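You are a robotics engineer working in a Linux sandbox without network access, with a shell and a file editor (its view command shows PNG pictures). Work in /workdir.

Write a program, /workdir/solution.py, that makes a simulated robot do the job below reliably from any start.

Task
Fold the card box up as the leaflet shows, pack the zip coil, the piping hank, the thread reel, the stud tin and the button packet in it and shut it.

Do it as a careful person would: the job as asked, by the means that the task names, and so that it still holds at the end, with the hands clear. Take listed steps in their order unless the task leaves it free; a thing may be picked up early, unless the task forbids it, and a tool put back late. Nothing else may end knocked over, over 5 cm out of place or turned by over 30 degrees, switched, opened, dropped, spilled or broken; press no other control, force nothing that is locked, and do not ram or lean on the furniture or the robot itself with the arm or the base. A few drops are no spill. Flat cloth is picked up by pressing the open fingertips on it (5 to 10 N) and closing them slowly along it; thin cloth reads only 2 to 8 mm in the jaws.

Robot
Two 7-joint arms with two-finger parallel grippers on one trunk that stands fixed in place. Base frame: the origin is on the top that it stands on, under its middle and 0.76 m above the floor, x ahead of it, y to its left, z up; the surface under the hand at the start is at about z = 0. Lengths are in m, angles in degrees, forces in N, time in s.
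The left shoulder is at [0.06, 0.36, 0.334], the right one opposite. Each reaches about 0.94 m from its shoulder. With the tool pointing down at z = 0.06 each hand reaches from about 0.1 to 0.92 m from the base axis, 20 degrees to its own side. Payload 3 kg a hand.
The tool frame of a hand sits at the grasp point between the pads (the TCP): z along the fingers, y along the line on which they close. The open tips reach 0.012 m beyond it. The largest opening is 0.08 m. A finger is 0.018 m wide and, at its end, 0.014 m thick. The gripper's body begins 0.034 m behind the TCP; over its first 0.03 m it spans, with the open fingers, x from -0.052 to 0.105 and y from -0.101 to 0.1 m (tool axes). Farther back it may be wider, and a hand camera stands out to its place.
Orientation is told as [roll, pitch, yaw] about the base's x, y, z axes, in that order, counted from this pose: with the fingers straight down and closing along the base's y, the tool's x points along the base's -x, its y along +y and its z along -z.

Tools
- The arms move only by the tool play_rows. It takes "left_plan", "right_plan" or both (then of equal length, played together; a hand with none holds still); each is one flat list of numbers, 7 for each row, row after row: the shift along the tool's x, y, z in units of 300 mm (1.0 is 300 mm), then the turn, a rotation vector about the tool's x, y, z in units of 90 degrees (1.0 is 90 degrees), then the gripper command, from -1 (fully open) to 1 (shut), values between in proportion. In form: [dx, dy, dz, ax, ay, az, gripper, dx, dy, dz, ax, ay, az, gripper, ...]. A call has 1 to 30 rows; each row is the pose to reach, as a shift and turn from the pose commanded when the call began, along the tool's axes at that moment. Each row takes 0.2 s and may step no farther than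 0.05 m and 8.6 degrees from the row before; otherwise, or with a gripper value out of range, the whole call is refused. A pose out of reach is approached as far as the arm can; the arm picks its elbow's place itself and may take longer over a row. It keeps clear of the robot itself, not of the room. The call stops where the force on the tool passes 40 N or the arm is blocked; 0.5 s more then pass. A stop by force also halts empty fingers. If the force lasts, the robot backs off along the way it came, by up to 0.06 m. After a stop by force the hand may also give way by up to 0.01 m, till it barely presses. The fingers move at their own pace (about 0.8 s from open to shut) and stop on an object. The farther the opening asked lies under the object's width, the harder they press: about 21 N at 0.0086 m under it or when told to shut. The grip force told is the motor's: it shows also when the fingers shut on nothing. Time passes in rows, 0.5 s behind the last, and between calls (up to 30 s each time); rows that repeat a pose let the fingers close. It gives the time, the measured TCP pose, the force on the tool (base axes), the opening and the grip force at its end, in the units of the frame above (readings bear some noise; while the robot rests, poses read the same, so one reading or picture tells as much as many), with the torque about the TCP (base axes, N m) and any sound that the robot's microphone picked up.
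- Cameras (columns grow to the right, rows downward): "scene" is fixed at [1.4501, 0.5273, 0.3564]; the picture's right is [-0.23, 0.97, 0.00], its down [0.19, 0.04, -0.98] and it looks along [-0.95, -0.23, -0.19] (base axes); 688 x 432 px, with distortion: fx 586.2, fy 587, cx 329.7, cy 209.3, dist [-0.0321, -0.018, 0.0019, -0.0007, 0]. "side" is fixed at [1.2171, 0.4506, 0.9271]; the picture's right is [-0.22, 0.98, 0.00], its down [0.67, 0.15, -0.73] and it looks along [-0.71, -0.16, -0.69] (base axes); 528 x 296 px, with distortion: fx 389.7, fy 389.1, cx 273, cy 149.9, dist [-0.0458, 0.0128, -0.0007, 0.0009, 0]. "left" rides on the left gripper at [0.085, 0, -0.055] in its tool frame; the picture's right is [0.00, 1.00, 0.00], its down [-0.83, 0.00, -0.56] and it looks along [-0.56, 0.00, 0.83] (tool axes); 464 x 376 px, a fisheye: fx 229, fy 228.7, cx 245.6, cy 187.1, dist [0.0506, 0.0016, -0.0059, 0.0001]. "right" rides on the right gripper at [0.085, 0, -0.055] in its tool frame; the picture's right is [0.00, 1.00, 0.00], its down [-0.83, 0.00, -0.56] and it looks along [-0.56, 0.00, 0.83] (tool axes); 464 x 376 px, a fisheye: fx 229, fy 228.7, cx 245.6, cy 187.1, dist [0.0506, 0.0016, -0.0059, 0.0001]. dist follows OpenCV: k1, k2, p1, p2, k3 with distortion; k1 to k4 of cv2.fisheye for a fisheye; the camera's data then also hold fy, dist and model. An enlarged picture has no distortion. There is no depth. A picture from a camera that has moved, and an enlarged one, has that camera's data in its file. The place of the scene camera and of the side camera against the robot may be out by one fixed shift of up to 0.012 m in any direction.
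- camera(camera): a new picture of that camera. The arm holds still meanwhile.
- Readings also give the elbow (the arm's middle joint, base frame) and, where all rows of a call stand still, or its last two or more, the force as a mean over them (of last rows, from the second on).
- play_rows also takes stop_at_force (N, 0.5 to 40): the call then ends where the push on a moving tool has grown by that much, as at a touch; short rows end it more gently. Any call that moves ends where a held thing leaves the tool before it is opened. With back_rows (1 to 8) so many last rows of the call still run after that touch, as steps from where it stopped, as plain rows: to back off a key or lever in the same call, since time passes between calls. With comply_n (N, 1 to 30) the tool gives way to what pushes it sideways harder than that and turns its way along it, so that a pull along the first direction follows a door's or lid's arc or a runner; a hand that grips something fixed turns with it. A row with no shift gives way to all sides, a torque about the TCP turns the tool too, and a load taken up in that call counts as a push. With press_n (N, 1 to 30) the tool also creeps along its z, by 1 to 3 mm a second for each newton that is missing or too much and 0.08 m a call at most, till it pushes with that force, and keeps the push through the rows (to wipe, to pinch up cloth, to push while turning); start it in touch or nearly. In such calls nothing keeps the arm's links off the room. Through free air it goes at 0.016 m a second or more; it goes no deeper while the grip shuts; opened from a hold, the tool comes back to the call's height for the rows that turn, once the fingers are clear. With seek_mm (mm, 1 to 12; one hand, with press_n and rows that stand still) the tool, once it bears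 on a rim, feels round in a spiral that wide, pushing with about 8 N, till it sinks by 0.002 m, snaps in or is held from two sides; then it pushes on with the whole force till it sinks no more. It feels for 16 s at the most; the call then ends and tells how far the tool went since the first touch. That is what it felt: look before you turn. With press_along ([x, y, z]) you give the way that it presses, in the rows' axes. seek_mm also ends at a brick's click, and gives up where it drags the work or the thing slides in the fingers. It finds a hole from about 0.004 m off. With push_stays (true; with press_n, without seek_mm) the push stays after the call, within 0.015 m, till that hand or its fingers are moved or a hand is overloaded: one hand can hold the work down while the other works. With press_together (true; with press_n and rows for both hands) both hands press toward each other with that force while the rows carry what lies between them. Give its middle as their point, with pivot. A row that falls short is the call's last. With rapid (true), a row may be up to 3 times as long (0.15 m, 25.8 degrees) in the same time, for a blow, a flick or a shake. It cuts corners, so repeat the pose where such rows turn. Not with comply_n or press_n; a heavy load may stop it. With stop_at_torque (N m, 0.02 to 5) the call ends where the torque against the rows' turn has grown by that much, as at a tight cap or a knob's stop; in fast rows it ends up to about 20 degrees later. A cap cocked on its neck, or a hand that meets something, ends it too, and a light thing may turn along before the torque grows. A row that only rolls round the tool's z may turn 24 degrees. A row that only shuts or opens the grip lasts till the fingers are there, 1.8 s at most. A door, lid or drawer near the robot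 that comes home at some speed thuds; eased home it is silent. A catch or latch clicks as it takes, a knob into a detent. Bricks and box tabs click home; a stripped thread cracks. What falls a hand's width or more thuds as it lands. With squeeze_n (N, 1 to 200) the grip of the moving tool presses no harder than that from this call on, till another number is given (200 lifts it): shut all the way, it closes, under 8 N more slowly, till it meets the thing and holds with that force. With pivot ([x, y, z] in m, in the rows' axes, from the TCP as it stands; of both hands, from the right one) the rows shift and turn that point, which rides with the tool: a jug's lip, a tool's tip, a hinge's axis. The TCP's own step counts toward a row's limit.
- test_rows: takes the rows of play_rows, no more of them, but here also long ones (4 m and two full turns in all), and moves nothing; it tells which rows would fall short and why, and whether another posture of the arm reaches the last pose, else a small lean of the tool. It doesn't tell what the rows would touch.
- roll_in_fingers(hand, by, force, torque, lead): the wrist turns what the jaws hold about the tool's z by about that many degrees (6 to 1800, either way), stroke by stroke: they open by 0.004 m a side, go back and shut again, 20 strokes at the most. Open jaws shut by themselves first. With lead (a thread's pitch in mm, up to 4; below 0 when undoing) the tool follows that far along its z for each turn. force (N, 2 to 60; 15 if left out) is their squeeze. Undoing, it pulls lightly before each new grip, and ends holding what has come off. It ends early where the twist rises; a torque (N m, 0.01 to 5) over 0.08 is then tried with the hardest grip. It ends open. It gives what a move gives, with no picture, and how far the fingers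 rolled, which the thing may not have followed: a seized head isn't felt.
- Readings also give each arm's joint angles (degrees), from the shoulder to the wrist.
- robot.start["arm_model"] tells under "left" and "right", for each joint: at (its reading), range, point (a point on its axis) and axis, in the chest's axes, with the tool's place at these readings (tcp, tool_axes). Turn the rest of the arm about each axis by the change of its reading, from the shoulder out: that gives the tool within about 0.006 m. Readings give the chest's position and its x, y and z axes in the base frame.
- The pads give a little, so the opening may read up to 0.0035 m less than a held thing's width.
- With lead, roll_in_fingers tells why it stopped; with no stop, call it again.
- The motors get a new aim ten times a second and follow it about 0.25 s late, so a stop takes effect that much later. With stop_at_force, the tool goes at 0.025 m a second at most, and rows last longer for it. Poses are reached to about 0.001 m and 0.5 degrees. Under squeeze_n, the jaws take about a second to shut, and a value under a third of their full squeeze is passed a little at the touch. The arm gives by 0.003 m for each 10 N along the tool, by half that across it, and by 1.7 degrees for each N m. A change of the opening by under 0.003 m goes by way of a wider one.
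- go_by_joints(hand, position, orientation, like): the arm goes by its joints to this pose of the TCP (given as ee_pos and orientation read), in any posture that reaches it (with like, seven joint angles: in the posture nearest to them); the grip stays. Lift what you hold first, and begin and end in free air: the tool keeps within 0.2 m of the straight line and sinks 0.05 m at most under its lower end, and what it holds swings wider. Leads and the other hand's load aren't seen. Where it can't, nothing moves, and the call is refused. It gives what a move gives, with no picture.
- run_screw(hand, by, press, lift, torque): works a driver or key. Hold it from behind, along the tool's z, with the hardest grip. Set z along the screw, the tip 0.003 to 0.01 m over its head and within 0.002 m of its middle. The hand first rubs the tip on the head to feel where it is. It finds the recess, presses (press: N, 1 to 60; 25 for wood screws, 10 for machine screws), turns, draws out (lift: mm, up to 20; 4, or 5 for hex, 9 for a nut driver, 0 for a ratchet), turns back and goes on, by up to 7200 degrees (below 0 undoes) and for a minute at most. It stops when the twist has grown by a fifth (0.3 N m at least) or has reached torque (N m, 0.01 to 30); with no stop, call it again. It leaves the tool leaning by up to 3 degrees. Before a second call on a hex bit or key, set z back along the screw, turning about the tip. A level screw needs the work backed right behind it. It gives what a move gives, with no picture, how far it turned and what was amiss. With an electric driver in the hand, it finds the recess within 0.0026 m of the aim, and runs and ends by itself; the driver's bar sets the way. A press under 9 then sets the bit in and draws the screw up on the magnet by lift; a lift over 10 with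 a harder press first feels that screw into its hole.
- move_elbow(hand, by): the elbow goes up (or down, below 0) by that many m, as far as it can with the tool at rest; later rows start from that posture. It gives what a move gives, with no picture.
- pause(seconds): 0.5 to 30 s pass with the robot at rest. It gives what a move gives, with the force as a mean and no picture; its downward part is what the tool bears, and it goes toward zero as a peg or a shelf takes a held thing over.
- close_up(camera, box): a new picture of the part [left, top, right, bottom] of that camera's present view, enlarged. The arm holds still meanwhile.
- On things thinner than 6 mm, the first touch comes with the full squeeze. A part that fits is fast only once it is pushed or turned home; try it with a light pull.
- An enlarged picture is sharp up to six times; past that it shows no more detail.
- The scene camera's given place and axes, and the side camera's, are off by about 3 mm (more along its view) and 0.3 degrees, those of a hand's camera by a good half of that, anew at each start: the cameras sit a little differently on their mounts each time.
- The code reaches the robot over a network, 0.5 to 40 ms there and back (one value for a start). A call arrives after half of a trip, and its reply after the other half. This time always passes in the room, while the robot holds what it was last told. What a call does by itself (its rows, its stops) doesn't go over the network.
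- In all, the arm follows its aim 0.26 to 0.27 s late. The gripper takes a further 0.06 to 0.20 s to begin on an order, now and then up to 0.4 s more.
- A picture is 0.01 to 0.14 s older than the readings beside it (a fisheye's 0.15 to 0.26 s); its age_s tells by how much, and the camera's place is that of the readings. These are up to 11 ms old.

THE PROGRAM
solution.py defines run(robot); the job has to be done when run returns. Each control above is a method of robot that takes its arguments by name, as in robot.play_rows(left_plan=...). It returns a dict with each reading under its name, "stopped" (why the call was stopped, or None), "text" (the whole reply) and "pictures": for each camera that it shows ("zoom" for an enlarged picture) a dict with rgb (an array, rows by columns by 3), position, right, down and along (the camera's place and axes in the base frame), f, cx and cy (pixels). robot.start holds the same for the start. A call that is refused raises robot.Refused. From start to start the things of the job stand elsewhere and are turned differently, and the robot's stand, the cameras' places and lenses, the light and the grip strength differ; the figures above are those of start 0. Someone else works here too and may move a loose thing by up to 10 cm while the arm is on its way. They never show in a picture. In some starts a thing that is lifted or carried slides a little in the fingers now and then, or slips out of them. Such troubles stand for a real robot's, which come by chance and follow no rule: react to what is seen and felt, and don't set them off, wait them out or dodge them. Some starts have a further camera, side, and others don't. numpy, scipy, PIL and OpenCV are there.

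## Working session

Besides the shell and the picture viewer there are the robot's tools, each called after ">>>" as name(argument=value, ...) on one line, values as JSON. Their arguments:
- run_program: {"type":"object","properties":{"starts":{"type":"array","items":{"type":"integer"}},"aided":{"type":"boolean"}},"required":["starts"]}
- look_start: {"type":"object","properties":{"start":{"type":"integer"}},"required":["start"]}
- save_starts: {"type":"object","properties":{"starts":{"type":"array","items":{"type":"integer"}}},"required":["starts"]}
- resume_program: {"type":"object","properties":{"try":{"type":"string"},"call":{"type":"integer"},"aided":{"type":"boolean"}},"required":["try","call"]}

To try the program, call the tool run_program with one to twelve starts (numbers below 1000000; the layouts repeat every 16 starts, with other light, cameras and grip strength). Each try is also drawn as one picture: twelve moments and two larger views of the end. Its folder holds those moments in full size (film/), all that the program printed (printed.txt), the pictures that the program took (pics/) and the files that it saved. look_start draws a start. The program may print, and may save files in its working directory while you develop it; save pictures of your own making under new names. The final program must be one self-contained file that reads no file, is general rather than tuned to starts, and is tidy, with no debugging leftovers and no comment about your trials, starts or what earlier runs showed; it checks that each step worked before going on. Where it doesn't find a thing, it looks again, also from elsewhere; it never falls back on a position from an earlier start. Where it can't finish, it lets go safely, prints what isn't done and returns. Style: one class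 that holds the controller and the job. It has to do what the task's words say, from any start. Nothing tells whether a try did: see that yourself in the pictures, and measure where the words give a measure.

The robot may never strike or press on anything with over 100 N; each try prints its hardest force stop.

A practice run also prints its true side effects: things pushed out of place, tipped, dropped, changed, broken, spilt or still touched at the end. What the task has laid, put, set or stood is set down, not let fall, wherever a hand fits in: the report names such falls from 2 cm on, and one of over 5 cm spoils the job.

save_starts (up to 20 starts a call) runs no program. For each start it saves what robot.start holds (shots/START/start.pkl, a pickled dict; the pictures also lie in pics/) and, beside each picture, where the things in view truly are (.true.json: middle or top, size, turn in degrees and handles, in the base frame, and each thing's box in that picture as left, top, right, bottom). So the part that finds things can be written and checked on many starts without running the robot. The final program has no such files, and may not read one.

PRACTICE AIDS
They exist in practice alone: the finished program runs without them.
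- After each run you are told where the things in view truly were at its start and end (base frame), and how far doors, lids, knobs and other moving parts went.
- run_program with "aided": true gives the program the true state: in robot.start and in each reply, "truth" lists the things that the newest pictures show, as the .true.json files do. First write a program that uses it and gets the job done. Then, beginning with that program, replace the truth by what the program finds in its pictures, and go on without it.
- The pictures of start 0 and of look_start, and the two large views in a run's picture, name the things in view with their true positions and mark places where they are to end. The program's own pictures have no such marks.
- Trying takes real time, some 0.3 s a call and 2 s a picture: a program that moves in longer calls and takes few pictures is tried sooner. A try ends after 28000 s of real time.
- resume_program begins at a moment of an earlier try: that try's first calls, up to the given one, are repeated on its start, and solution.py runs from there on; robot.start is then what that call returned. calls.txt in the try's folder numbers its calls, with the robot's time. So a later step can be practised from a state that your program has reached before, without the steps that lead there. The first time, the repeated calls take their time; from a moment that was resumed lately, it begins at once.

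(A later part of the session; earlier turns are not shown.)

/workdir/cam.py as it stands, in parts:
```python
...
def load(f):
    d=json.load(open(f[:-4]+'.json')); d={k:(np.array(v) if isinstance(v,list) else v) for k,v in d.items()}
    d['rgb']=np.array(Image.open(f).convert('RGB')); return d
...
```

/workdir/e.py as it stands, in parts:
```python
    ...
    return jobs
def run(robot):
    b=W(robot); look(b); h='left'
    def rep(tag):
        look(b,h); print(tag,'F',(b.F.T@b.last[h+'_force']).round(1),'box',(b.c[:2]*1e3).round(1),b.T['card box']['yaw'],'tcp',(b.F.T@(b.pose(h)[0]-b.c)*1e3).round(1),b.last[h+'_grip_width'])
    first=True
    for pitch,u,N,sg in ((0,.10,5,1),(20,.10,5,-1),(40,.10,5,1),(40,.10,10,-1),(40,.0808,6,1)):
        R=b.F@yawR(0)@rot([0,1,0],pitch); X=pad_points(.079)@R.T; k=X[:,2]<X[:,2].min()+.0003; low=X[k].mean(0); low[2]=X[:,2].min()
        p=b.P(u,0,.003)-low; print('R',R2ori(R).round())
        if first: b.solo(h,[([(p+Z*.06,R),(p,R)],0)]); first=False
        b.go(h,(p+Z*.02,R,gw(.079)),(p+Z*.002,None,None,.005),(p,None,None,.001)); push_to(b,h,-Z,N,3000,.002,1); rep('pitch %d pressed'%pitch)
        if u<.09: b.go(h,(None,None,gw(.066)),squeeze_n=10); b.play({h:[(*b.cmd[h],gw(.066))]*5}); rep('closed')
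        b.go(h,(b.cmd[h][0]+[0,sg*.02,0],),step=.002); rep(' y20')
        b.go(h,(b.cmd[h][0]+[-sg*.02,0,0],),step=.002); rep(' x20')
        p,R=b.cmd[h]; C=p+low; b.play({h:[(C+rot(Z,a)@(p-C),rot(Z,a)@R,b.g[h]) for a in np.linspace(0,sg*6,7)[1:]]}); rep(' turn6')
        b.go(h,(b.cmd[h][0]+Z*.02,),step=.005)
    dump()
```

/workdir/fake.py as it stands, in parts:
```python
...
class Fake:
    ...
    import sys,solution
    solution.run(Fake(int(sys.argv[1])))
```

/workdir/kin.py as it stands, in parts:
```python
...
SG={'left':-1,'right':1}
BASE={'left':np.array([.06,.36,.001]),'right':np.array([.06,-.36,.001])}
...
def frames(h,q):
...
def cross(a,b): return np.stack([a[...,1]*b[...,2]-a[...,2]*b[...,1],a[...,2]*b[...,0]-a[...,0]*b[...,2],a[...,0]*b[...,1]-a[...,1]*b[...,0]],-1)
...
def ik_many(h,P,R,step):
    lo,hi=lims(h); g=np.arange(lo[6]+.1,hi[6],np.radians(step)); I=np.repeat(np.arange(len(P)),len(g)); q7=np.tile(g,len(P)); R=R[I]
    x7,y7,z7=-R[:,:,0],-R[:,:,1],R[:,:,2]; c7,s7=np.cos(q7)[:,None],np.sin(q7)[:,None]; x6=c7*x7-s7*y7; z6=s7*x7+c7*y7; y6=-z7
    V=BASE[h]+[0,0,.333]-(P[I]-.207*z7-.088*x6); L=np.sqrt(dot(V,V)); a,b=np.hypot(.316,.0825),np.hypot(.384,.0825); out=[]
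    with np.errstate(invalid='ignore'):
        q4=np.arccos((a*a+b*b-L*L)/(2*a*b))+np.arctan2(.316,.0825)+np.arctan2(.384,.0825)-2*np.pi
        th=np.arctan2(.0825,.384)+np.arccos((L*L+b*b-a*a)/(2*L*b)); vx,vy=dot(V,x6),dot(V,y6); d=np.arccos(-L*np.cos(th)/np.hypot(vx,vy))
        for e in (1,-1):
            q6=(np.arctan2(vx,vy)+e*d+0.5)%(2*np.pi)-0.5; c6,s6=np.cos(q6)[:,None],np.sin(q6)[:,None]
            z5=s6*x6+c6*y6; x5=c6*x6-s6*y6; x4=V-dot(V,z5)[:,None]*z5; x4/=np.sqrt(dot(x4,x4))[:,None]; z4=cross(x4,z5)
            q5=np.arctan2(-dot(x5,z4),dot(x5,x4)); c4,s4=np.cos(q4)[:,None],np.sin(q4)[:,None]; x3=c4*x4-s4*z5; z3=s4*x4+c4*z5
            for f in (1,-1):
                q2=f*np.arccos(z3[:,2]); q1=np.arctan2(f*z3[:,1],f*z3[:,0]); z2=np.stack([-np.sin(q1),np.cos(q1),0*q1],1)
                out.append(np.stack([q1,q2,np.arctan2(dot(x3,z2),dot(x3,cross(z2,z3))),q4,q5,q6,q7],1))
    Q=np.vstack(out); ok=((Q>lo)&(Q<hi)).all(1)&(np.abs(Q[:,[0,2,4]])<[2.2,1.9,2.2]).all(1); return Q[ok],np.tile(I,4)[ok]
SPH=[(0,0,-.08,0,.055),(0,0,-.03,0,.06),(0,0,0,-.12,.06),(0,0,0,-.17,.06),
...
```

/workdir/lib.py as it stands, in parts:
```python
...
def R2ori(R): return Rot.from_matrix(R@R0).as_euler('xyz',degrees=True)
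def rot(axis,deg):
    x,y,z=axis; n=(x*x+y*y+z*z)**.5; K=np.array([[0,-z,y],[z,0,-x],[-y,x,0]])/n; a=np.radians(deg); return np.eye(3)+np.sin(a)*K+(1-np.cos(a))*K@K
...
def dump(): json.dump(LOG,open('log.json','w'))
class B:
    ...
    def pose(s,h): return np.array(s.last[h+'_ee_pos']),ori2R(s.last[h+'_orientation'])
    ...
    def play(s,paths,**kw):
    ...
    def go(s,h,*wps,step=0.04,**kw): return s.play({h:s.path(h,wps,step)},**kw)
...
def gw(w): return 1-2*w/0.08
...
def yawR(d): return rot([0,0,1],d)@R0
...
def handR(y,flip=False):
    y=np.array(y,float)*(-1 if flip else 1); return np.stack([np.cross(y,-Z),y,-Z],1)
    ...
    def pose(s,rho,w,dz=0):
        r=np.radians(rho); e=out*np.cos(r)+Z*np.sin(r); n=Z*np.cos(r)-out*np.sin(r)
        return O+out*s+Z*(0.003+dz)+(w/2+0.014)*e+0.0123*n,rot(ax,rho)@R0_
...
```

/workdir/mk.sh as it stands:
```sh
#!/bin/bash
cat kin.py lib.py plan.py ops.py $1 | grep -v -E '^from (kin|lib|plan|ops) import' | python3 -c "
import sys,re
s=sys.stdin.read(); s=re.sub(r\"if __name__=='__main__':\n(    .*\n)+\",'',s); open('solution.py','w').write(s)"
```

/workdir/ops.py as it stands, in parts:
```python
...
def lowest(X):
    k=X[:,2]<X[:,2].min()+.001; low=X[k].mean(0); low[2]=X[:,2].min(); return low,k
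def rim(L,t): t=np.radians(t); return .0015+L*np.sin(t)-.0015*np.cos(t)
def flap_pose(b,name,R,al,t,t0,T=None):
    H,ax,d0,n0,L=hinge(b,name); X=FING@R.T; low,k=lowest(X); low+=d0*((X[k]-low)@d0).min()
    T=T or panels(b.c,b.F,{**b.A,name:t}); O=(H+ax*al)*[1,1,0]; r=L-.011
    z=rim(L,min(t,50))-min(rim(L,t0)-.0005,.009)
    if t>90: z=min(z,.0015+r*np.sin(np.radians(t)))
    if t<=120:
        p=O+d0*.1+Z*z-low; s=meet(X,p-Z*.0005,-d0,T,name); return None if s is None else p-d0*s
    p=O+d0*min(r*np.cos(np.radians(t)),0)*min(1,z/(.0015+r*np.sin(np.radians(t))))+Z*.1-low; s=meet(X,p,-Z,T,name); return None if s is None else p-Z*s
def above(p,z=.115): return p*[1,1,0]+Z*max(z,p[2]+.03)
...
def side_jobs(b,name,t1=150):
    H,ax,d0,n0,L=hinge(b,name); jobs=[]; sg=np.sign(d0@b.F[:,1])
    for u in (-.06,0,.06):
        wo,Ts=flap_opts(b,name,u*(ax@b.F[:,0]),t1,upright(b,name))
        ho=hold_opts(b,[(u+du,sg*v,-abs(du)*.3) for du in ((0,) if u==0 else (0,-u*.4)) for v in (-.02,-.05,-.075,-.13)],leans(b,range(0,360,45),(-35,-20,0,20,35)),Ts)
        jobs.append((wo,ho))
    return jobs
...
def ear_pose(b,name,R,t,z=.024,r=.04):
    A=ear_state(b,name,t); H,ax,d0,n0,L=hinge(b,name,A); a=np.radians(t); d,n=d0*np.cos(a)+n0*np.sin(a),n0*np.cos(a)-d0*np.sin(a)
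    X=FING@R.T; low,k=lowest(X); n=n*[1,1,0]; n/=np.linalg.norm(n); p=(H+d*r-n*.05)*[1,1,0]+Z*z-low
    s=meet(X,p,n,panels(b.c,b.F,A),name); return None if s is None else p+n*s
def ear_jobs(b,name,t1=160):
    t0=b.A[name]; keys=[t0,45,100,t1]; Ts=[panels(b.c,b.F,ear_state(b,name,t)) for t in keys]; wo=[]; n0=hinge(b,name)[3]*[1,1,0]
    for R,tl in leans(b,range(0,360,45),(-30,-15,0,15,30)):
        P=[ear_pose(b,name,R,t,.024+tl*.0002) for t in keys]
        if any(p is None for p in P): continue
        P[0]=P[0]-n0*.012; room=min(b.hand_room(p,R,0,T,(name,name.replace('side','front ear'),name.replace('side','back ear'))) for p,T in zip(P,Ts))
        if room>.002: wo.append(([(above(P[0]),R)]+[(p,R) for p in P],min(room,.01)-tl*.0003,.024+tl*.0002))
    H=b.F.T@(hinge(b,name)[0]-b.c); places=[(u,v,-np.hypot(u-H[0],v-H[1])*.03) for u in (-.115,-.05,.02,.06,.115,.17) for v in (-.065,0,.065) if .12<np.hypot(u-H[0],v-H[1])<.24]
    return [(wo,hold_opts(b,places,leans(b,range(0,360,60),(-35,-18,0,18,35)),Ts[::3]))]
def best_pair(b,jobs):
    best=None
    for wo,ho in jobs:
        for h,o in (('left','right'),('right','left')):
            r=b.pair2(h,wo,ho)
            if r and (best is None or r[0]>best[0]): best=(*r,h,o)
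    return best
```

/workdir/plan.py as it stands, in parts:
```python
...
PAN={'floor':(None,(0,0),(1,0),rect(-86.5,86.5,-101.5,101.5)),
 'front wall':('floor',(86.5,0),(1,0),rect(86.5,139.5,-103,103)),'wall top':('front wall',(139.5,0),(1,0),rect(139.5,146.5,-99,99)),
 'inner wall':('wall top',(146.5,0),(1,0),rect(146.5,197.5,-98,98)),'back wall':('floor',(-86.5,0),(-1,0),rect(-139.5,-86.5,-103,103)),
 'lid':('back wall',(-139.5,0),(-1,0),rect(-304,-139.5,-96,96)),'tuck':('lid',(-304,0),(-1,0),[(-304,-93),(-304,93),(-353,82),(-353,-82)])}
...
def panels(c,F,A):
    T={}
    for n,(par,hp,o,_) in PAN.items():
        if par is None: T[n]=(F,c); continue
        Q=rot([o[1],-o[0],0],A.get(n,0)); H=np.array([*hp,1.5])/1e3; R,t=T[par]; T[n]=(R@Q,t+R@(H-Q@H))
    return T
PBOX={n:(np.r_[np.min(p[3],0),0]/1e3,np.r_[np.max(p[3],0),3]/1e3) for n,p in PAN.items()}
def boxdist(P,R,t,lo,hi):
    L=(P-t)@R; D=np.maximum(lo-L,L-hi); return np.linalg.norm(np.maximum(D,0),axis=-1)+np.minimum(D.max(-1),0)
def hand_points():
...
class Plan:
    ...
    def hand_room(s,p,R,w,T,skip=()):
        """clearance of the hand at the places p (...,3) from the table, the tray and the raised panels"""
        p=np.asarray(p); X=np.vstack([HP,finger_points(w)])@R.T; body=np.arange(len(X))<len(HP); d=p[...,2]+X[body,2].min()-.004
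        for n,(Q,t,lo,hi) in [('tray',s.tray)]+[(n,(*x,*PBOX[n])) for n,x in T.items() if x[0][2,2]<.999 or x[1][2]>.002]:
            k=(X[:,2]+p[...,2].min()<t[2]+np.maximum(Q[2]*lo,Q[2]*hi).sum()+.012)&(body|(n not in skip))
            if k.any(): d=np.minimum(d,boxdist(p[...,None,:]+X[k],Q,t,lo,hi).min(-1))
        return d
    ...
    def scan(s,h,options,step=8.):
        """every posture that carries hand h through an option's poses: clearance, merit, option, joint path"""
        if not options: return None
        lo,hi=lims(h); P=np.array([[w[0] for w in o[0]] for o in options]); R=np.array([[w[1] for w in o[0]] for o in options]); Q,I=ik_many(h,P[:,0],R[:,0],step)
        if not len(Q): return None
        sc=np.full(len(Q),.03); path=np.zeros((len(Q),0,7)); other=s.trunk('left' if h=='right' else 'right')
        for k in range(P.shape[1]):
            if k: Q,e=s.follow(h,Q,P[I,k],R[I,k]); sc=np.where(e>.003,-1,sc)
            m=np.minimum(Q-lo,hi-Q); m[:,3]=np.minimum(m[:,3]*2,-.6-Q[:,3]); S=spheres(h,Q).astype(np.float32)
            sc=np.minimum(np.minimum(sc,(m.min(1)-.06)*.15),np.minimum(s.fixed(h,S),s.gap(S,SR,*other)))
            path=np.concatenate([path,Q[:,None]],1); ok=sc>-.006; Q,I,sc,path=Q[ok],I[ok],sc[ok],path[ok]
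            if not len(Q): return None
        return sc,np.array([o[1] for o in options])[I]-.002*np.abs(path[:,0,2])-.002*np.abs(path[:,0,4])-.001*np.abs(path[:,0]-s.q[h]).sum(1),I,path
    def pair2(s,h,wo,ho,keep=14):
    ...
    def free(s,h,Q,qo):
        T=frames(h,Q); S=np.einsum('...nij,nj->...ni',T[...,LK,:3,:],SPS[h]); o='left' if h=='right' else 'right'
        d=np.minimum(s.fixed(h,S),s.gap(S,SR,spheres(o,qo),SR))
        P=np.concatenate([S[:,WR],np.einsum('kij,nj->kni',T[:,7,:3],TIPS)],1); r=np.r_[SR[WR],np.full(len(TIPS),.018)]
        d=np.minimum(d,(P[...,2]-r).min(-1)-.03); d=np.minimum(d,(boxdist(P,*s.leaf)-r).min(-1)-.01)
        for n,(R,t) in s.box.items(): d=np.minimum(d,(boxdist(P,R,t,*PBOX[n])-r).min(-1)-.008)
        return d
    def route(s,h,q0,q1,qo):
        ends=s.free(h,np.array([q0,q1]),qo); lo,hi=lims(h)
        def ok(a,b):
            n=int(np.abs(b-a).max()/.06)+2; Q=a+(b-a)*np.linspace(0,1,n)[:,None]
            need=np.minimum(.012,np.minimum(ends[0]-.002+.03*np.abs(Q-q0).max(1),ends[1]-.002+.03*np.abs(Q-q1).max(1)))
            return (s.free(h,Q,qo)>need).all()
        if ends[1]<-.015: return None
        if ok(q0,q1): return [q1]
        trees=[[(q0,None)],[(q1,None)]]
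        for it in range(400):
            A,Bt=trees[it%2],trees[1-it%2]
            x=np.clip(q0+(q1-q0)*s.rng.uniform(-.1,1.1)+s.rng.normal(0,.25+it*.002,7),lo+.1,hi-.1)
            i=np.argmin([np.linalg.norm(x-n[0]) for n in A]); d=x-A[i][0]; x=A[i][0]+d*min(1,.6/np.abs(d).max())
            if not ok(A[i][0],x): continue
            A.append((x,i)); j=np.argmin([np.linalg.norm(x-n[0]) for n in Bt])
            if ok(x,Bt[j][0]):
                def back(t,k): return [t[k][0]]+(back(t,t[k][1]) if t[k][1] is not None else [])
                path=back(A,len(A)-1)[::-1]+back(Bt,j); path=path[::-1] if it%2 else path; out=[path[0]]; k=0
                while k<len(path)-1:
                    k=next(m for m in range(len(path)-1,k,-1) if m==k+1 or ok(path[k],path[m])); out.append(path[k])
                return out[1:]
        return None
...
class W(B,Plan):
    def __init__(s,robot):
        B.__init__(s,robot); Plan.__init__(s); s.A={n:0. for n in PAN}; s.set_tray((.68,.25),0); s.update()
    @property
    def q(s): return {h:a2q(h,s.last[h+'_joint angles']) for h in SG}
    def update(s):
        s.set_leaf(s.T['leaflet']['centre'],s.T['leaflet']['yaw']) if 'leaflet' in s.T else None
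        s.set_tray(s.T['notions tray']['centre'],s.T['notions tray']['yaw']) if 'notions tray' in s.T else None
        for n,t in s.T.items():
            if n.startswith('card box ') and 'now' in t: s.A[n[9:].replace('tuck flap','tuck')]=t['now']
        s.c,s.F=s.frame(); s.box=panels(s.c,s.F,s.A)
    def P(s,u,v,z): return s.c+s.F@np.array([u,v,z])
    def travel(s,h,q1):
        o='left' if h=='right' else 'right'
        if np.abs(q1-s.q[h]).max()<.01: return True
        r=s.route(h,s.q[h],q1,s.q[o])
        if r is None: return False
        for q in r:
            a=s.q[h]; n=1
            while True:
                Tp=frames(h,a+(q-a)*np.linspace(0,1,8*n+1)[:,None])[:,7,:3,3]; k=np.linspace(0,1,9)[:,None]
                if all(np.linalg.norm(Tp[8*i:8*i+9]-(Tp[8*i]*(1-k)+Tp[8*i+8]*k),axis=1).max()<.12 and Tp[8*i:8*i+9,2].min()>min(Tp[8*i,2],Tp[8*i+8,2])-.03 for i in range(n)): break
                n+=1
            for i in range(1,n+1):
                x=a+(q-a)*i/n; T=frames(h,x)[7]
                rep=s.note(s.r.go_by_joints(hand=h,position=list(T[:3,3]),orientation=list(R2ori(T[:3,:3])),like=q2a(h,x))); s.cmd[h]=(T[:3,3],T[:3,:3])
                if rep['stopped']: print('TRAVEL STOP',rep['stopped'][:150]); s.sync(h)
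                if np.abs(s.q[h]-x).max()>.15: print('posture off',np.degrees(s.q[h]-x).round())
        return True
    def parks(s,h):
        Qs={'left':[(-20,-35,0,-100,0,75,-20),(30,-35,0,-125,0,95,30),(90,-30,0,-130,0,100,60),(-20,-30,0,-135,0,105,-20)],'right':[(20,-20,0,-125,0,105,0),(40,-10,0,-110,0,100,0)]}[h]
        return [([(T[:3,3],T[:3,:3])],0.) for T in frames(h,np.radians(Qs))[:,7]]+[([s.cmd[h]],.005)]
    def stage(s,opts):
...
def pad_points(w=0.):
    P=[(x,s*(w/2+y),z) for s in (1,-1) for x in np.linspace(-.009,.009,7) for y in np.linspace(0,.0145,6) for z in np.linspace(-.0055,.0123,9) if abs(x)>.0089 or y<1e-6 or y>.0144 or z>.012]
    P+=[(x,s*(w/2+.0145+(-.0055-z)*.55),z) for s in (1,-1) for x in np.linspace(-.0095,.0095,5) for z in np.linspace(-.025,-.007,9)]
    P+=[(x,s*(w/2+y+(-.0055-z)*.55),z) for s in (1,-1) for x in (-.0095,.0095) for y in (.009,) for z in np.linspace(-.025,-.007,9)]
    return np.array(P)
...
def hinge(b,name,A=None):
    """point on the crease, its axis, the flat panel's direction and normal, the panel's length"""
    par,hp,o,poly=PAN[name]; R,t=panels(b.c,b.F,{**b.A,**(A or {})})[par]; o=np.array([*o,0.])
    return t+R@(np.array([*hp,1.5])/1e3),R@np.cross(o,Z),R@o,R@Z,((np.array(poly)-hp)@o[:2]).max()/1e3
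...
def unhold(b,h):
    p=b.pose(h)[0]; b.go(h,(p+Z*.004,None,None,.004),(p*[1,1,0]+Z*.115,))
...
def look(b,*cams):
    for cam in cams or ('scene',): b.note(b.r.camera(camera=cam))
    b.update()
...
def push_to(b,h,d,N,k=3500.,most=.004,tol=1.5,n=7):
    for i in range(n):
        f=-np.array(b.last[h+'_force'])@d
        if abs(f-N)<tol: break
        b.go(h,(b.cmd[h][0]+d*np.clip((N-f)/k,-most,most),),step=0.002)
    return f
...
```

```bash
cd /workdir; python3 - <<'E'
s=open('ops.py').read()
s=s.replace("z=rim(L,min(t,50))-","z=rim(L,min(t,48))-")
s=s.replace("for u in (-.115,-.05,.02,.06,.115,.17) for v in (-.065,0,.065) if .12<np.hypot(u-H[0],v-H[1])<.24]","for u in (-.17,-.115,-.05,.0,.05,.115,.17) for v in (-.07,0,.07) if .12<np.hypot(u-H[0],v-H[1])<.27]")
s+='''
def rims(A,names=PAN):
    P=[]
    for n,(Q,t) in panels(np.zeros(3),np.eye(3),A).items():
        p=np.array(PAN[n][3],float)
        if n in names: P+=[t+Q@np.r_[a+(e-a)*k,1.5]/1e3 for a,e in zip(p,np.roll(p,-1,0)) for k in np.linspace(0,1,int(np.linalg.norm(e-a)/30)+2)[:-1]]
    return np.array(P)
def place_room(b,X,P):
    """clearance of the card's points P at the places X (...,3: x, y, yaw)"""
    a=np.radians(X[...,2:]); c,s=np.cos(a),np.sin(a); W_=np.stack([X[...,:1]+c*P[:,0]-s*P[:,1],X[...,1:2]+s*P[:,0]+c*P[:,1],P[:,2]+0*c],-1); G=W_*[1,1,0]
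    Q,t,lo,hi=b.leaf; e=Q[:,0]; n=np.cross(e,Z); foot=(np.stack([e,-n,Z],1),t,np.array([-.21,0,-1]),np.array([.21,.19,1]))
    d=np.minimum(boxdist(G,*foot),boxdist(W_,*b.tray[:2],b.tray[2]-[0,0,1],b.tray[3])); up=P[:,2]>.008
    if up.any():
        U=G[...,up,:]; D=U-BASE['left']; base=np.hypot(D[...,0]-np.clip(D[...,0],-.1,0),D[...,1])-.078-np.clip(-D[...,0],0,.06)*.3
        d[...,up]=np.minimum(d[...,up],np.minimum(base,np.linalg.norm(U,axis=-1)-.055))
    return np.minimum(np.minimum(d,G[...,0]+.23).min(-1),b.edge-.03-np.maximum(X[...,1],X[...,1]-.09*s[...,0]))
def here(b): return np.array([*b.c[:2],np.degrees(np.arctan2(b.F[1,0],b.F[0,0]))])
def span(a,c): D=np.abs(a-c); return np.hypot(D[...,0],D[...,1])+D[...,2]*.002
def line(a,c,step=.012): return a+(c-a)*np.linspace(0,1,int(span(a,c)/step)+2)[:,None]
def way(b,x1,P,vias):
    x0=here(b); d0=place_room(b,x0,P)
    def ok(X): return (place_room(b,X,P)>np.minimum(.008,d0-.002+span(X,x0)*.15)).all()
    if ok(line(x0,x1)): return [x0,x1]
    for v in vias[np.argsort(span(vias,x0)+span(vias,x1))][:400]:
        if ok(line(x0,v)) and ok(line(v,x1)): return [x0,v,x1]
def carried(J,M,t): return [([(t+M@p,M@R) for p,R in o[0]],*o[1:]) for o in J]
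def motion(b,x): M=rot(Z,x[2])@b.F.T; return M,np.array([*x[:2],0])-M@b.c
def grips(b):
    out=[]
    if max(abs(b.A[n]) for n in ('left side','right side'))<8:
        for y in (0,180):
            for pitch in (-42,-33,33,42):
                R=b.F@yawR(y)@rot([0,1,0],pitch); low=lowest(pad_points(.079)@R.T)[0]; out.append((b.P(.0808,0,.003)-low,R,'slots',-abs(pitch-38)*0))
    for n in ('left side','right side'):
        if b.A[n]<55: continue
        H,ax,d0,n0,L=hinge(b,n); tip=H+.032*(d0*np.cos(np.radians(b.A[n]))+n0*np.sin(np.radians(b.A[n])))
        for al in (-.04,0,.04):
            for f in (0,1):
                for t in (-30,-15,0,15,30): R=rot(d0,t)@handR(d0,f); out.append((tip+ax*al+Z*.01,R,n,-abs(t)*.0002))
    return out
def mover(b,X):
    """the hand, its grip and posture for bringing the box along the places X"""
    opts=[]
    for p,R,kind,m in grips(b):
        if kind!='slots' and b.hand_room(p,R,.03,b.box,(kind,))<.003: continue
        Ms=[motion(b,x) for x in X]; opts.append(([(above(p),R)]+[(t+M@p,M@R) for M,t in Ms],m,kind))
    best=None
    for h,o in (('left','right'),('right','left')):
        r=b.pair2(h,opts,b.parks(o))
        if r and (best is None or r[0]>best[0]): best=(*r,h,o)
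    return best
def goto(b,r):
    v,cl,wo,qw,ho,qh,h,o=r; goal={h:qw,o:qh}
    for a,c in ((h,o),(o,h)):
        if b.route(a,b.q[a],goal[a],b.q[c]) is not None and b.route(c,b.q[c],goal[c],goal[a]) is not None:
            assert b.travel(a,goal[a]) and b.travel(c,goal[c]); return
    assert b.travel('right',np.radians((20,-20,0,-125,0,105,0))) and b.travel('left',goal['left']) and b.travel('right',goal['right'])
def shift(b,path):
    X=np.vstack([path[0]]+[line(a,c,.03)[1:] for a,c in zip(path,path[1:])])
    while len(X)>1:
        for n in (len(X),len(X)*2//3+1,len(X)//3+2):
            r=mover(b,X[:n])
            if r and r[1]>0: break
        v,cl,wo,qw,ho,qh,h,o=r; goto(b,r); p,R=wo[0][1]; print('  shift',h,wo[2],'clear %.3f'%cl,X[n-1].round(3))
        if wo[2]=='slots':
            b.go(h,(None,R,gw(.079)),(p+Z*.012,R),(p+Z*.001,None,None,.004),(p-Z*.004,None,None,.0015)); push_to(b,h,-Z,6,3000,.002,1.5)
            b.play({h:[(*b.cmd[h],gw(.066))]*6},squeeze_n=12)
        else: b.go(h,(None,R,gw(.04)),(p,R,None,.02)); b.play({h:[(p,R,1)]*5},squeeze_n=15)
        print('   gripped',b.last[h+'_grip_width'],b.last[h+'_force']); off=b.cmd[h][0]-p
        b.go(h,*[(q+off,Q,None,.012) for q,Q in wo[0][2:]]); print('   moved',b.last[h+'_grip_width'],b.last[h+'_force'])
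        p,R=b.cmd[h]; g=gw(.08 if wo[2]=='slots' else .04); b.play({h:[(p,R,g)]*3+b.path(h,[(above(p),R,g)],.02)},squeeze_n=200)
        look(b,'scene',h); X=X[n-1:]; X[0]=here(b); print('   at',here(b).round(3))
def prepare(b,jobs,states,work,ahead=()):
    """finds a place for the box at which the job can be done, and brings box and arms there"""
    t=time.time(); J=jobs(); P=rims(b.A); S=np.vstack([P]+[rims({**b.A,**a}) for a in states]); S=np.unique(S.round(4),axis=0); x0=here(b)
    r=best_pair(b,J) if place_room(b,x0,S)>min(.002,place_room(b,x0,P)-.001) else None
    if not r or r[1]<.003:
        X=b.rng.uniform([.16,.13,-100],[.42,.38,50],(5000,3)); X=X[place_room(b,X,P)>.01]; room=place_room(b,X,S); C=X[room>.008]
        def ease(pts):
            a=np.radians(C[:,2:]); pts=np.array(pts); x=C[:,:1]+np.cos(a)*pts[:,0]-np.sin(a)*pts[:,1]; y=C[:,1:2]+np.sin(a)*pts[:,0]+np.cos(a)*pts[:,1]
            return np.minimum(np.hypot(x-.06,y-.36),.31).min(1)+np.minimum(np.hypot(C[:,0]-.06,C[:,1]-.36),.26)*.7
        cost=span(C,x0)*.15-ease(work)-sum(.5*ease(w) for w in ahead)-np.minimum(room[room>.008],.025); tried=[]; best=None
        for x in C[np.argsort(cost)]:
            if any(span(x,y)<.04 for y in tried): continue
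            tried.append(x); M,tt=motion(b,x); k=best_pair(b,[(carried(w,M,tt),carried(h,M,tt)) for w,h in J])
            if k and (best is None or k[1]>best[0]):
                path=way(b,x,P,X)
                if path: best=(k[1],path)
            if len(tried)>24 or best and best[0]>.008: break
        print('  tried',len(tried),'%.1fs'%(time.time()-t),best and np.round(best[1],3).tolist())
        if best and (not r or best[0]>r[1]+.003): shift(b,best[1]); r=best_pair(b,jobs())
    v,cl,wo,qw,ho,qh,h,o=r; print('  %s works, clear %.3f'%(h,cl),'R',R2ori(wo[0][1][1]).round(),'hold',(b.F.T@(ho[0][1][0]-b.c)).round(3),R2ori(ho[0][1][1]).round()); goto(b,r); return h,o,wo,ho
def press_on(b,h,opt,N=24):
    p,R=opt[0][1]; b.go(h,(None,R,1),(p+Z*.015,R),(p+Z*.002,None,None,.005),(p-Z*N/6000,None,None,.0012),squeeze_n=200)
    for i in range(5):
        f=b.last[h+'_force'][2]
        if f>N-2.5: break
        b.go(h,(b.cmd[h][0]-Z*min(.004,(N-f)/3000),),step=.0008)
def forces(b,h,o): return 'F %s H %s'%((b.F.T@b.last[h+'_force']).round(1),(b.F.T@b.last[o+'_force']).round(1))
def poke(b,h,p,R,d0,N):
    b.go(h,(p+d0*.005+Z*.07,R,1),(p+d0*.005+Z*.008,),(p+d0*.004,None,None,.003))
    b.go(h,(b.cmd[h][0]+Z*(p-b.pose(h)[0])[2]-d0*.005,),step=.0008)
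    for i in range(6):
        f=np.array(b.last[h+'_force'])@d0
        if f>N-1.5: break
        b.go(h,(b.cmd[h][0]-d0*np.clip((N-f)/3000,.001,.003),),step=.0005)
    return b.cmd[h][0]-p
def flap(b,h,o,name,opt,t1,N=12):
    R=opt[0][0][1]; al=opt[2]; t0=b.A[name]; H,ax,d0,n0,L=hinge(b,name); p=flap_pose(b,name,R,al,t0,t0)
    off=poke(b,h,p,R,d0,N if t0<5 else 5 if t0<25 else 0); print('   in',forces(b,h,o))
    ts=np.r_[np.arange(t0,50,3)[1:],np.arange(max(50,t0),t1,6),t1]
    P=[flap_pose(b,name,R,al,t,t0) for t in ts]; back=[flap_pose(b,name,R,al,t,t0) for t in np.arange(t1,60,-12)]
    P=[(q+off*np.interp(t,[50,90],[1,0])-d0*np.interp(t,[t0,t0+20,50,90],[0,.002,.002,0]),R,1) for q,t in zip(P,ts)]
    for part in np.array_split(np.arange(len(P)),2):
        r=b.play({h:[P[i] for i in part]}); print('   plan %.0f'%ts[part[-1]],forces(b,h,o))
        if r['stopped']: break
    look(b,h); print('   peak',b.A[name])
    b.go(h,*[(q,) for q in back],(back[-1]+d0*.008,),(above(back[-1]+d0*.008),))
def ear(b,h,o,name,opt,t1):
    R=opt[0][0][1]; t0=b.A[name]; ts=np.r_[np.arange(t0,t1,8),t1]; P=[ear_pose(b,name,R,t,opt[2]) for t in ts]
    b.go(h,(opt[0][0][0],R,1),(opt[0][1][0],None,None,.025)); b.play({h:[(p,R,1) for p in P]}); look(b,h); print('   peak',b.A[name],b.A[PAN[name][0]],forces(b,h,o))
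    k=[p for p,t in zip(P,ts) if t>50][::-2]; b.go(h,*[(p,) for p in k],(above(k[-1]),))
'''
s=s.replace("def best_pair(b,jobs):","def state(b): return {n:round(a) for n,a in b.A.items() if abs(a)>1}\ndef best_pair(b,jobs):")
open('ops.py','w').write(s)
s=open('plan.py').read()
s=s.replace("s.A={n:0. for n in PAN}; s.set_tray","s.A={n:0. for n in PAN}; s.edge=.43; s.set_tray")
s=s.replace("return [([(T[:3,3],T[:3,:3])],0.) for T in frames(h,np.radians(Qs))[:,7]]+[([s.cmd[h]],.005)]","return [([(T[:3,3],T[:3,:3])],0.) for T in frames(h,np.radians(Qs))[:,7]]+[([s.cmd[h]],.005)]")
open('plan.py','w').write(s)
open('e.py','w').write('''def run(robot):
    b=W(robot); look(b)
    try:
        for name,sg,t1 in (('left side',-1,138),('right side',1,148)):
            print(name); h,o,w,k=prepare(b,lambda:side_jobs(b,name,t1),[{name:t} for t in (30,60,90,140)],[(.06,sg*.16),(.06,sg*.06)],[[(.06,.16),(.06,.06)]])
            press_on(b,o,k); flap(b,h,o,name,w,t1); unhold(b,o); look(b,'scene',h); print(state(b),here(b).round(3))
        for name,e,sg in (('left back ear',-1,-1),('left front ear',1,-1),('right front ear',1,1),('right back ear',-1,1)):
            print(name); h,o,w,k=prepare(b,lambda:ear_jobs(b,name),[],[(e*.125,sg*.125),(e*.05,sg*.07)])
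            press_on(b,o,k,12); ear(b,h,o,name,w,160); unhold(b,o); look(b,'scene',h); print(state(b),here(b).round(3))
    finally: dump()
''')
s=open('fake.py').read()
s=s.replace("    solution.run(Fake(int(sys.argv[1])))","""    S=solution; S.look=lambda b,*c:None
    def setA(b,**k): b.A.update(k); b.box=S.panels(b.c,b.F,b.A)
    f0,e0,s0=S.flap,S.ear,S.shift
    def flap(b,h,o,name,*a,**k): f0(b,h,o,name,*a,**k); setA(b,**{name:76})
    def ear(b,h,o,name,*a,**k): e0(b,h,o,name,*a,**k); setA(b,**{name:80})
    def shift(b,path): s0(b,path); b.c=np.array([*path[-1][:2],0]); b.F=S.rot(S.Z,path[-1][2]); setA(b)
    S.flap,S.ear,S.shift=flap,ear,shift
    solution.run(Fake(int(sys.argv[1])))""")
open('fake.py','w').write(s)
E
./mk.sh e.py; export OMP_NUM_THREADS=1 OPENBLAS_NUM_THREADS=1; time python3 fake.py 0 | grep -v "^   "
```

```text
left side
  right works, clear 0.013 R [ 0.  0. 87.] hold [0.056 0.13  0.018] [ 0. 20. -3.]
{'left side': 76} [ 0.252  0.255 -3.   ]
right side
  tried 5 15.0s [[0.252, 0.255, -3.0], [0.238, 0.233, -42.943], [0.249, 0.21, -51.641]]
  shift right left side clear 0.030 [  0.249   0.21  -51.641]
  left works, clear 0.021 R [   0.    0. -142.] hold [ 0.06  -0.075  0.015] [ 0.  0. 38.]
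{'right side': 76, 'left side': 76} [  0.249   0.21  -51.641]
left back ear
  tried 8 5.1s [[0.249, 0.21, -51.641], [0.227, 0.192, -38.522], [0.233, 0.189, -32.626]]
  shift right left side clear 0.030 [  0.233   0.189 -32.626]
  right works, clear 0.009 R [   0.    0. -123.] hold [ 0.115 -0.     0.015] [  0.   0. 147.]
{'right side': 76, 'left side': 76, 'left back ear': 80} [  0.233   0.189 -32.626]
left front ear
  tried 3 3.8s [[0.233, 0.189, -32.626], [0.225, 0.146, -15.819], [0.215, 0.15, 3.9]]
  shift right right side clear 0.030 [0.215 0.15  3.9  ]
  left works, clear 0.011 R [  0.   0. -86.] hold [-0.113 -0.003  0.017] [  0. -18. -56.]Traceback (most recent call last):
  File "/workdir/fake.py", line 35, in <module>
    solution.run(Fake(int(sys.argv[1])))
    ~~~~~~~~~~~~^^^^^^^^^^^^^^^^^^^^^^^^
  File "/workdir/solution.py", line 664, in run
    print(name); h,o,w,k=prepare(b,lambda:ear_jobs(b,name),[],[(e*.125,sg*.125),(e*.05,sg*.07)])
                         ~~~~~~~^^^^^^^^^^^^^^^^^^^^^^^^^^^^^^^^^^^^^^^^^^^^^^^^^^^^^^^^^^^^^^^^
  File "/workdir/solution.py", line 626, in prepare
    v,cl,wo,qw,ho,qh,h,o=r; print('  %s works, clear %.3f'%(h,cl),'R',R2ori(wo[0][1][1]).round(),'hold',(b.F.T@(ho[0][1][0]-b.c)).round(3),R2ori(ho[0][1][1]).round()); goto(b,r); return h,o,wo,ho
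                                                                                                                                                                        ~~~~^^^^^
  File "/workdir/solution.py", line 591, in goto
    assert b.travel('right',np.radians((20,-20,0,-125,0,105,0))) and b.travel('left',goal['left']) and b.travel('right',goal['right'])
           ^^^^^^^^^^^^^^^^^^^^^^^^^^^^^^^^^^^^^^^^^^^^^^^^^^^^^^^^^^^^^^^^^^^^^^^^^^^^^^^^^^^^^^^^^^^^^^^^^^^^^^^^^^^^^^^^^^^^^^^^^^^
AssertionError

real	0m39.195s
user	0m34.449s
sys	0m4.603s
```

```bash
cd /workdir; python3 - <<'E'
s=open('ops.py').read()
a=s.index("def goto(b,r):"); b=s.index("def shift(")
s=s[:a]+'''PARK={'left':np.radians([(-20,-25,0,-95,0,70,-20),(-60,-20,0,-115,0,95,-30),(10,-35,0,-85,0,60,0)]),'right':np.radians([(30,-25,0,-115,0,90,0),(45,-20,0,-95,0,75,0)])}
OTHER={'left':'right','right':'left'}
def goto(b,r):
    v,cl,wo,qw,ho,qh,h,o=r; goal={h:qw,o:qh}
    plans=[[(a,goal[a]),(c,goal[c])] for a,c in ((h,o),(o,h))]+[[(a,q),(OTHER[a],goal[OTHER[a]]),(a,goal[a])] for a in SG for q in PARK[a]]
    plans+=[[(a,PARK[a][0]),(OTHER[a],PARK[OTHER[a]][0]),(c,goal[c]),(OTHER[c],goal[OTHER[c]])] for a in SG for c in SG]
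    for tries in (0,60,400):
        for plan in plans:
            q=dict(b.q); legs=[]
            for a,x in plan:
                path=b.route(a,q[a],x,q[OTHER[a]],tries)
                if path is None: break
                legs.append((a,path)); q[a]=x
            else:
                for a,path in legs: b.travel(a,None,path)
                return
    print([b.free(a,np.array([b.q[a],goal[a]]),goal[OTHER[a]]) for a in SG]); raise RuntimeError('no route')
'''+s[b:]
open('ops.py','w').write(s)
s=open('plan.py').read()
s=s.replace("def route(s,h,q0,q1,qo):","def route(s,h,q0,q1,qo,tries=400):").replace("for it in range(400):","for it in range(tries):")
s=s.replace("""    def travel(s,h,q1):
        o='left' if h=='right' else 'right'
        if np.abs(q1-s.q[h]).max()<.01: return True
        r=s.route(h,s.q[h],q1,s.q[o])
""","""    def travel(s,h,q1,r=None):
        o='left' if h=='right' else 'right'
        r=r or s.route(h,s.q[h],q1,s.q[o])
""").replace("""            a=s.q[h]; n=1
""","""            a=s.q[h]; n=1
            if np.abs(q-a).max()<.01: continue
""").replace("if ends[1]<-.015: return None","if ends[1]<-.008: return None")
s=s.replace("""        for n,(R,t) in s.box.items(): d=np.minimum(d,(boxdist(P,R,t,*PBOX[n])-r).min(-1)-.008)""","""        for n,(R,t) in s.box.items():
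            if R[2,2]<.999: d=np.minimum(d,(boxdist(P,R,t,*PBOX[n])-r).min(-1)-.008)""")
open('plan.py','w').write(s)
E
./mk.sh e.py; export OMP_NUM_THREADS=1 OPENBLAS_NUM_THREADS=1; time python3 -m cProfile -s cumtime fake.py 0 | grep -v "^   [a-z]" | head -60 | cut -c1-150
```

```text
left side
  right works, clear 0.013 R [ 0.  0. 87.] hold [0.056 0.13  0.018] [ 0. 20. -3.]
{'left side': 76} [ 0.252  0.255 -3.   ]
right side
  tried 5 12.0s [[0.252, 0.255, -3.0], [0.238, 0.233, -42.943], [0.249, 0.21, -51.641]]
  shift right left side clear 0.030 [  0.249   0.21  -51.641]
  left works, clear 0.021 R [   0.    0. -142.] hold [ 0.06  -0.075  0.015] [ 0.  0. 38.]
{'right side': 76, 'left side': 76} [  0.249   0.21  -51.641]
left back ear
  tried 8 3.9s [[0.249, 0.21, -51.641], [0.227, 0.192, -38.522], [0.233, 0.189, -32.626]]
  shift right left side clear 0.030 [  0.233   0.189 -32.626]
  right works, clear 0.009 R [   0.    0. -123.] hold [ 0.115 -0.     0.015] [  0.   0. 147.]
{'right side': 76, 'left side': 76, 'left back ear': 80} [  0.233   0.189 -32.626]
left front ear
  tried 3 3.3s [[0.233, 0.189, -32.626], [0.225, 0.146, -15.819], [0.215, 0.15, 3.9]]
  shift right right side clear 0.030 [0.215 0.15  3.9  ]
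  left works, clear 0.011 R [  0.   0. -86.] hold [-0.113 -0.003  0.017] [  0. -18. -56.]
[array([0.00810368, 0.01652185]), array([-0.06809374,  0.01094928])]
         5533911 function calls (5514167 primitive calls) in 48.006 seconds

   Ordered by: cumulative time

    367/1    0.006    0.000   48.007   48.007 {built-in method builtins.exec}
        1    0.000    0.000   48.007   48.007 fake.py:1(<module>)
        1    0.001    0.001   47.268   47.268 solution.py:669(run)
        4    0.014    0.004   46.453   11.613 solution.py:619(prepare)
        7    0.003    0.000   20.228    2.890 solution.py:589(goto)
      122    0.653    0.005   20.194    0.166 solution.py:319(route)
     4898    0.357    0.000   18.303    0.004 solution.py:321(ok)
     5022    1.251    0.000   17.683    0.004 solution.py:311(free)
    65751    8.102    0.000   17.675    0.000 solution.py:201(boxdist)
     3792    1.696    0.000   11.992    0.003 solution.py:543(place_room)
   398704   10.027    0.000   10.027    0.000 {method 'reduce' of 'numpy.ufunc' objects}
       10    0.016    0.002    7.275    0.728 solution.py:555(way)
     3768    0.070    0.000    6.969    0.002 solution.py:557(ok)
       78    0.169    0.002    6.256    0.080 solution.py:294(pair2)
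   105030    0.138    0.000    5.894    0.000 {method 'max' of 'numpy.ndarray' objects}
   105030    0.072    0.000    5.756    0.000 _methods.py:41(_amax)
    12065    4.788    0.000    5.747    0.000 solution.py:231(gap)
       22    0.001    0.000    5.730    0.260 solution.py:529(best_pair)
    12829    3.478    0.000    5.300    0.000 solution.py:10(frames)
   134361    1.753    0.000    4.837    0.000 _linalg.py:2623(norm)
     5507    1.762    0.000    4.744    0.001 solution.py:222(fixed)
      143    0.105    0.001    4.526    0.032 solution.py:281(scan)
     3334    1.143    0.000    4.470    0.001 solution.py:234(hand_room)
        3    0.000    0.000    4.453    1.484 solution.py:673(<lambda>)
        3    0.001    0.000    4.453    1.484 solution.py:506(side_jobs)
       13    0.069    0.005    3.568    0.274 solution.py:460(hold_opts)
     6395    0.211    0.000    2.601    0.000 solution.py:71(spheres)
        3    0.000    0.000    2.583    0.861 fake.py:33(shift)
        3    0.001    0.000    2.581    0.860 solution.py:604(shift)
        4    0.000    0.000    2.522    0.631 solution.py:676(<lambda>)
        4    0.008    0.002    2.522    0.631 solution.py:519(ear_jobs)
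       50    0.005    0.000    1.889    0.038 __init__.py:1(<module>)
        9    0.011    0.001    1.727    0.192 solution.py:495(flap_opts)
      343    0.362    0.001    1.583    0.005 solution.py:241(follow)
     2459    0.444    0.000    1.446    0.001 solution.py:194(panels)
    26475    1.352    0.000    1.424    0.000 shape_base.py:380(stack)
      947    0.081    0.000    1.339    0.001 solution.py:486(flap_pose)
     1644    0.065    0.000    1.330    0.001 solution.py:400(hinge)
real	0m48.329s
user	0m44.417s
sys	0m3.812s
```

```bash
cd /workdir; python3 - <<'E'
s=open('ops.py').read()
s=s.replace("    print([b.free(a,np.array([b.q[a],goal[a]]),goal[OTHER[a]]) for a in SG]); raise","    import pickle; pickle.dump((b.q,goal,b.box),open('fail.pkl','wb')); raise")
open('ops.py','w').write(s)
E
./mk.sh e.py; export OMP_NUM_THREADS=1 OPENBLAS_NUM_THREADS=1; python3 fake.py 0 >/dev/null 2>&1; cat > t.py <<'E'
from ops import *
import fake,pickle
b=W(fake.Fake(0)); q,goal,b.box=pickle.load(open('fail.pkl','rb'))
for a in SG:
    print(a,np.degrees(q[a]).round(),np.degrees(goal[a]).round())
    for p in PARK[a]:
        print(' park',frames(a,p)[7,:3,3].round(2),'out',b.free(a,q[a]+(p-q[a])*np.linspace(0,1,9)[:,None],q[OTHER[a]]).round(3)); print('     in',b.free(a,p+(goal[a]-p)*np.linspace(0,1,9)[:,None],goal[OTHER[a]]).round(3))
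        o=OTHER[a]; print('     other',b.free(o,q[o]+(goal[o]-q[o])*np.linspace(0,1,9)[:,None],p).round(3))
E
python3 t.py
```

```text
left [  76.  -31.   11. -130.    5.  100.   55.] [ -60.    7.   10. -148.   -3.  155.   39.]
 park [0.4  0.24 0.66] out [ 0.014  0.011  0.005 -0.004 -0.006 -0.003  0.005  0.018  0.032]
     in [-0.033 -0.029 -0.023 -0.017 -0.011 -0.004  0.003  0.01   0.017]
     other [ 0.032  0.074  0.058  0.038 -0.036 -0.03  -0.024 -0.067 -0.033]
 park [ 0.28 -0.03  0.5 ] out [ 0.014  0.011 -0.002 -0.006  0.002  0.019  0.04   0.044 -0.052]
     in [0.016 0.016 0.016 0.016 0.016 0.016 0.016 0.016 0.017]
     other [-0.052 -0.057 -0.019 -0.022 -0.077 -0.03  -0.005 -0.016  0.011]
 park [0.31 0.4  0.76] out [ 0.014  0.011  0.011  0.004 -0.002 -0.005 -0.006 -0.004  0.001]
     in [-0.04  -0.043 -0.041 -0.036 -0.028 -0.019 -0.008  0.004  0.017]
     other [ 0.001  0.042  0.033  0.038 -0.036 -0.03  -0.033 -0.077 -0.04 ]
right [  56.   35.   19. -104.  -16.  137. -101.] [ -18.  -72.  100. -121.   61.  104.  105.]
 park [ 0.42 -0.15  0.53] out [0.014 0.061 0.115 0.146 0.183 0.191 0.189 0.187 0.185]
     in [ 0.16   0.122  0.052 -0.019 -0.051 -0.024 -0.023  0.016  0.011]
     other [0.16  0.156 0.152 0.147 0.143 0.138 0.133 0.093 0.04 ]
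 park [ 0.35 -0.07  0.63] out [0.014 0.049 0.078 0.096 0.108 0.132 0.176 0.199 0.209]
     in [ 0.131  0.088  0.056 -0.021 -0.055 -0.035 -0.006  0.008  0.011]
     other [0.16  0.156 0.152 0.147 0.143 0.138 0.133 0.093 0.04 ]
```

```bash
cd /workdir; python3 - <<'E'
s=open('ops.py').read()
s=s.replace("PARK={'left':np.radians([(-20,-25,0,-95,0,70,-20),(-60,-20,0,-115,0,95,-30),(10,-35,0,-85,0,60,0)])","PARK={'left':np.radians([(35,-25,0,-135,0,110,30),(75,-20,0,-125,0,105,60),(0,-15,0,-105,0,90,0)])")
s=s.replace("[:400]:","[:150]:")
open('ops.py','w').write(s)
s=open('kin.py').read()
s=s.replace("<[2.2,1.9,2.2])","<[2.0,1.35,2.2])")
open('kin.py','w').write(s)
s=open('plan.py').read()
s=s.replace("sc=np.full(len(Q),.03); path","sc=np.full(len(Q),.018); path").replace("[I]-.002*np.abs(path[:,0,2])-.002*np.abs(path[:,0,4])-.001*","[I]-.004*path[:,0,2]**2-.002*np.abs(path[:,0,4])-.001*")
s=s.replace("""    L=(P-t)@R; D=np.maximum(lo-L,L-hi); return np.linalg.norm(np.maximum(D,0),axis=-1)+np.minimum(D.max(-1),0)""","""    x,y,z=np.abs(R.T@(P-t).reshape(-1,3).T-((lo+hi)/2)[:,None])-((hi-lo)/2)[:,None]
    return (np.sqrt(np.maximum(x,0)**2+np.maximum(y,0)**2+np.maximum(z,0)**2)+np.minimum(np.maximum(np.maximum(x,y),z),0)).reshape(P.shape[:-1])""")
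open('plan.py','w').write(s)
E
./mk.sh e.py; export OMP_NUM_THREADS=1 OPENBLAS_NUM_THREADS=1; time python3 fake.py 0 | grep -v "^   [a-z]" | head -60 | cut -c1-150
```

```text
left side
  right works, clear 0.013 R [ 0.  0. 87.] hold [0.056 0.13  0.018] [ 0. 20. -3.]
{'left side': 76} [ 0.252  0.255 -3.   ]
right side
  tried 5 5.7s [[0.252, 0.255, -3.0], [0.238, 0.233, -42.943], [0.249, 0.21, -51.641]]
  shift right left side clear 0.018 [  0.249   0.21  -51.641]
  left works, clear 0.017 R [ -15.    0. -142.] hold [-0.    -0.071  0.018] [  0. -20.  38.]
{'right side': 76, 'left side': 76} [  0.249   0.21  -51.641]
left back ear
  tried 12 2.3s [[0.249, 0.21, -51.641], [0.234, 0.239, -39.177], [0.261, 0.278, -9.522]]
  shift left right side clear 0.016 [ 0.261  0.278 -9.522]
  right works, clear 0.015 R [  0.   0. 125.] hold [ 0.167 -0.07   0.017] [  0.  18. -10.]
{'right side': 76, 'left side': 76, 'left back ear': 80} [ 0.261  0.278 -9.522]
left front ear
  tried 16 5.3s [[0.261, 0.278, -9.522], [0.231, 0.264, -51.805], [0.331, 0.229, -90.542]]
  shift right left side clear 0.018 [  0.331   0.229 -90.542]
  right works, clear 0.016 R [ 0.  0. 44.] hold [-0.113 -0.003  0.017] [ 0. 18. 29.]
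{'right side': 76, 'left side': 76, 'left front ear': 80, 'left back ear': 80} [  0.331   0.229 -90.542]
right front ear
  right works, clear 0.018 R [  0.   0. -46.] hold [-0.17   0.07   0.015] [ 0.  0. 89.]
{'right side': 76, 'right front ear': 80, 'left side': 76, 'left front ear': 80, 'left back ear': 80} [  0.331   0.229 -90.542]
right back ear
  left works, clear 0.018 R [ 0.  0. -1.] hold [0.112 0.    0.017] [  0. -18.  89.]
{'right side': 76, 'right front ear': 80, 'right back ear': 80, 'left side': 76, 'left front ear': 80, 'left back ear': 80} [  0.331   0.229 -90.542]
real	0m21.434s
user	0m18.547s
sys	0m2.884s
```

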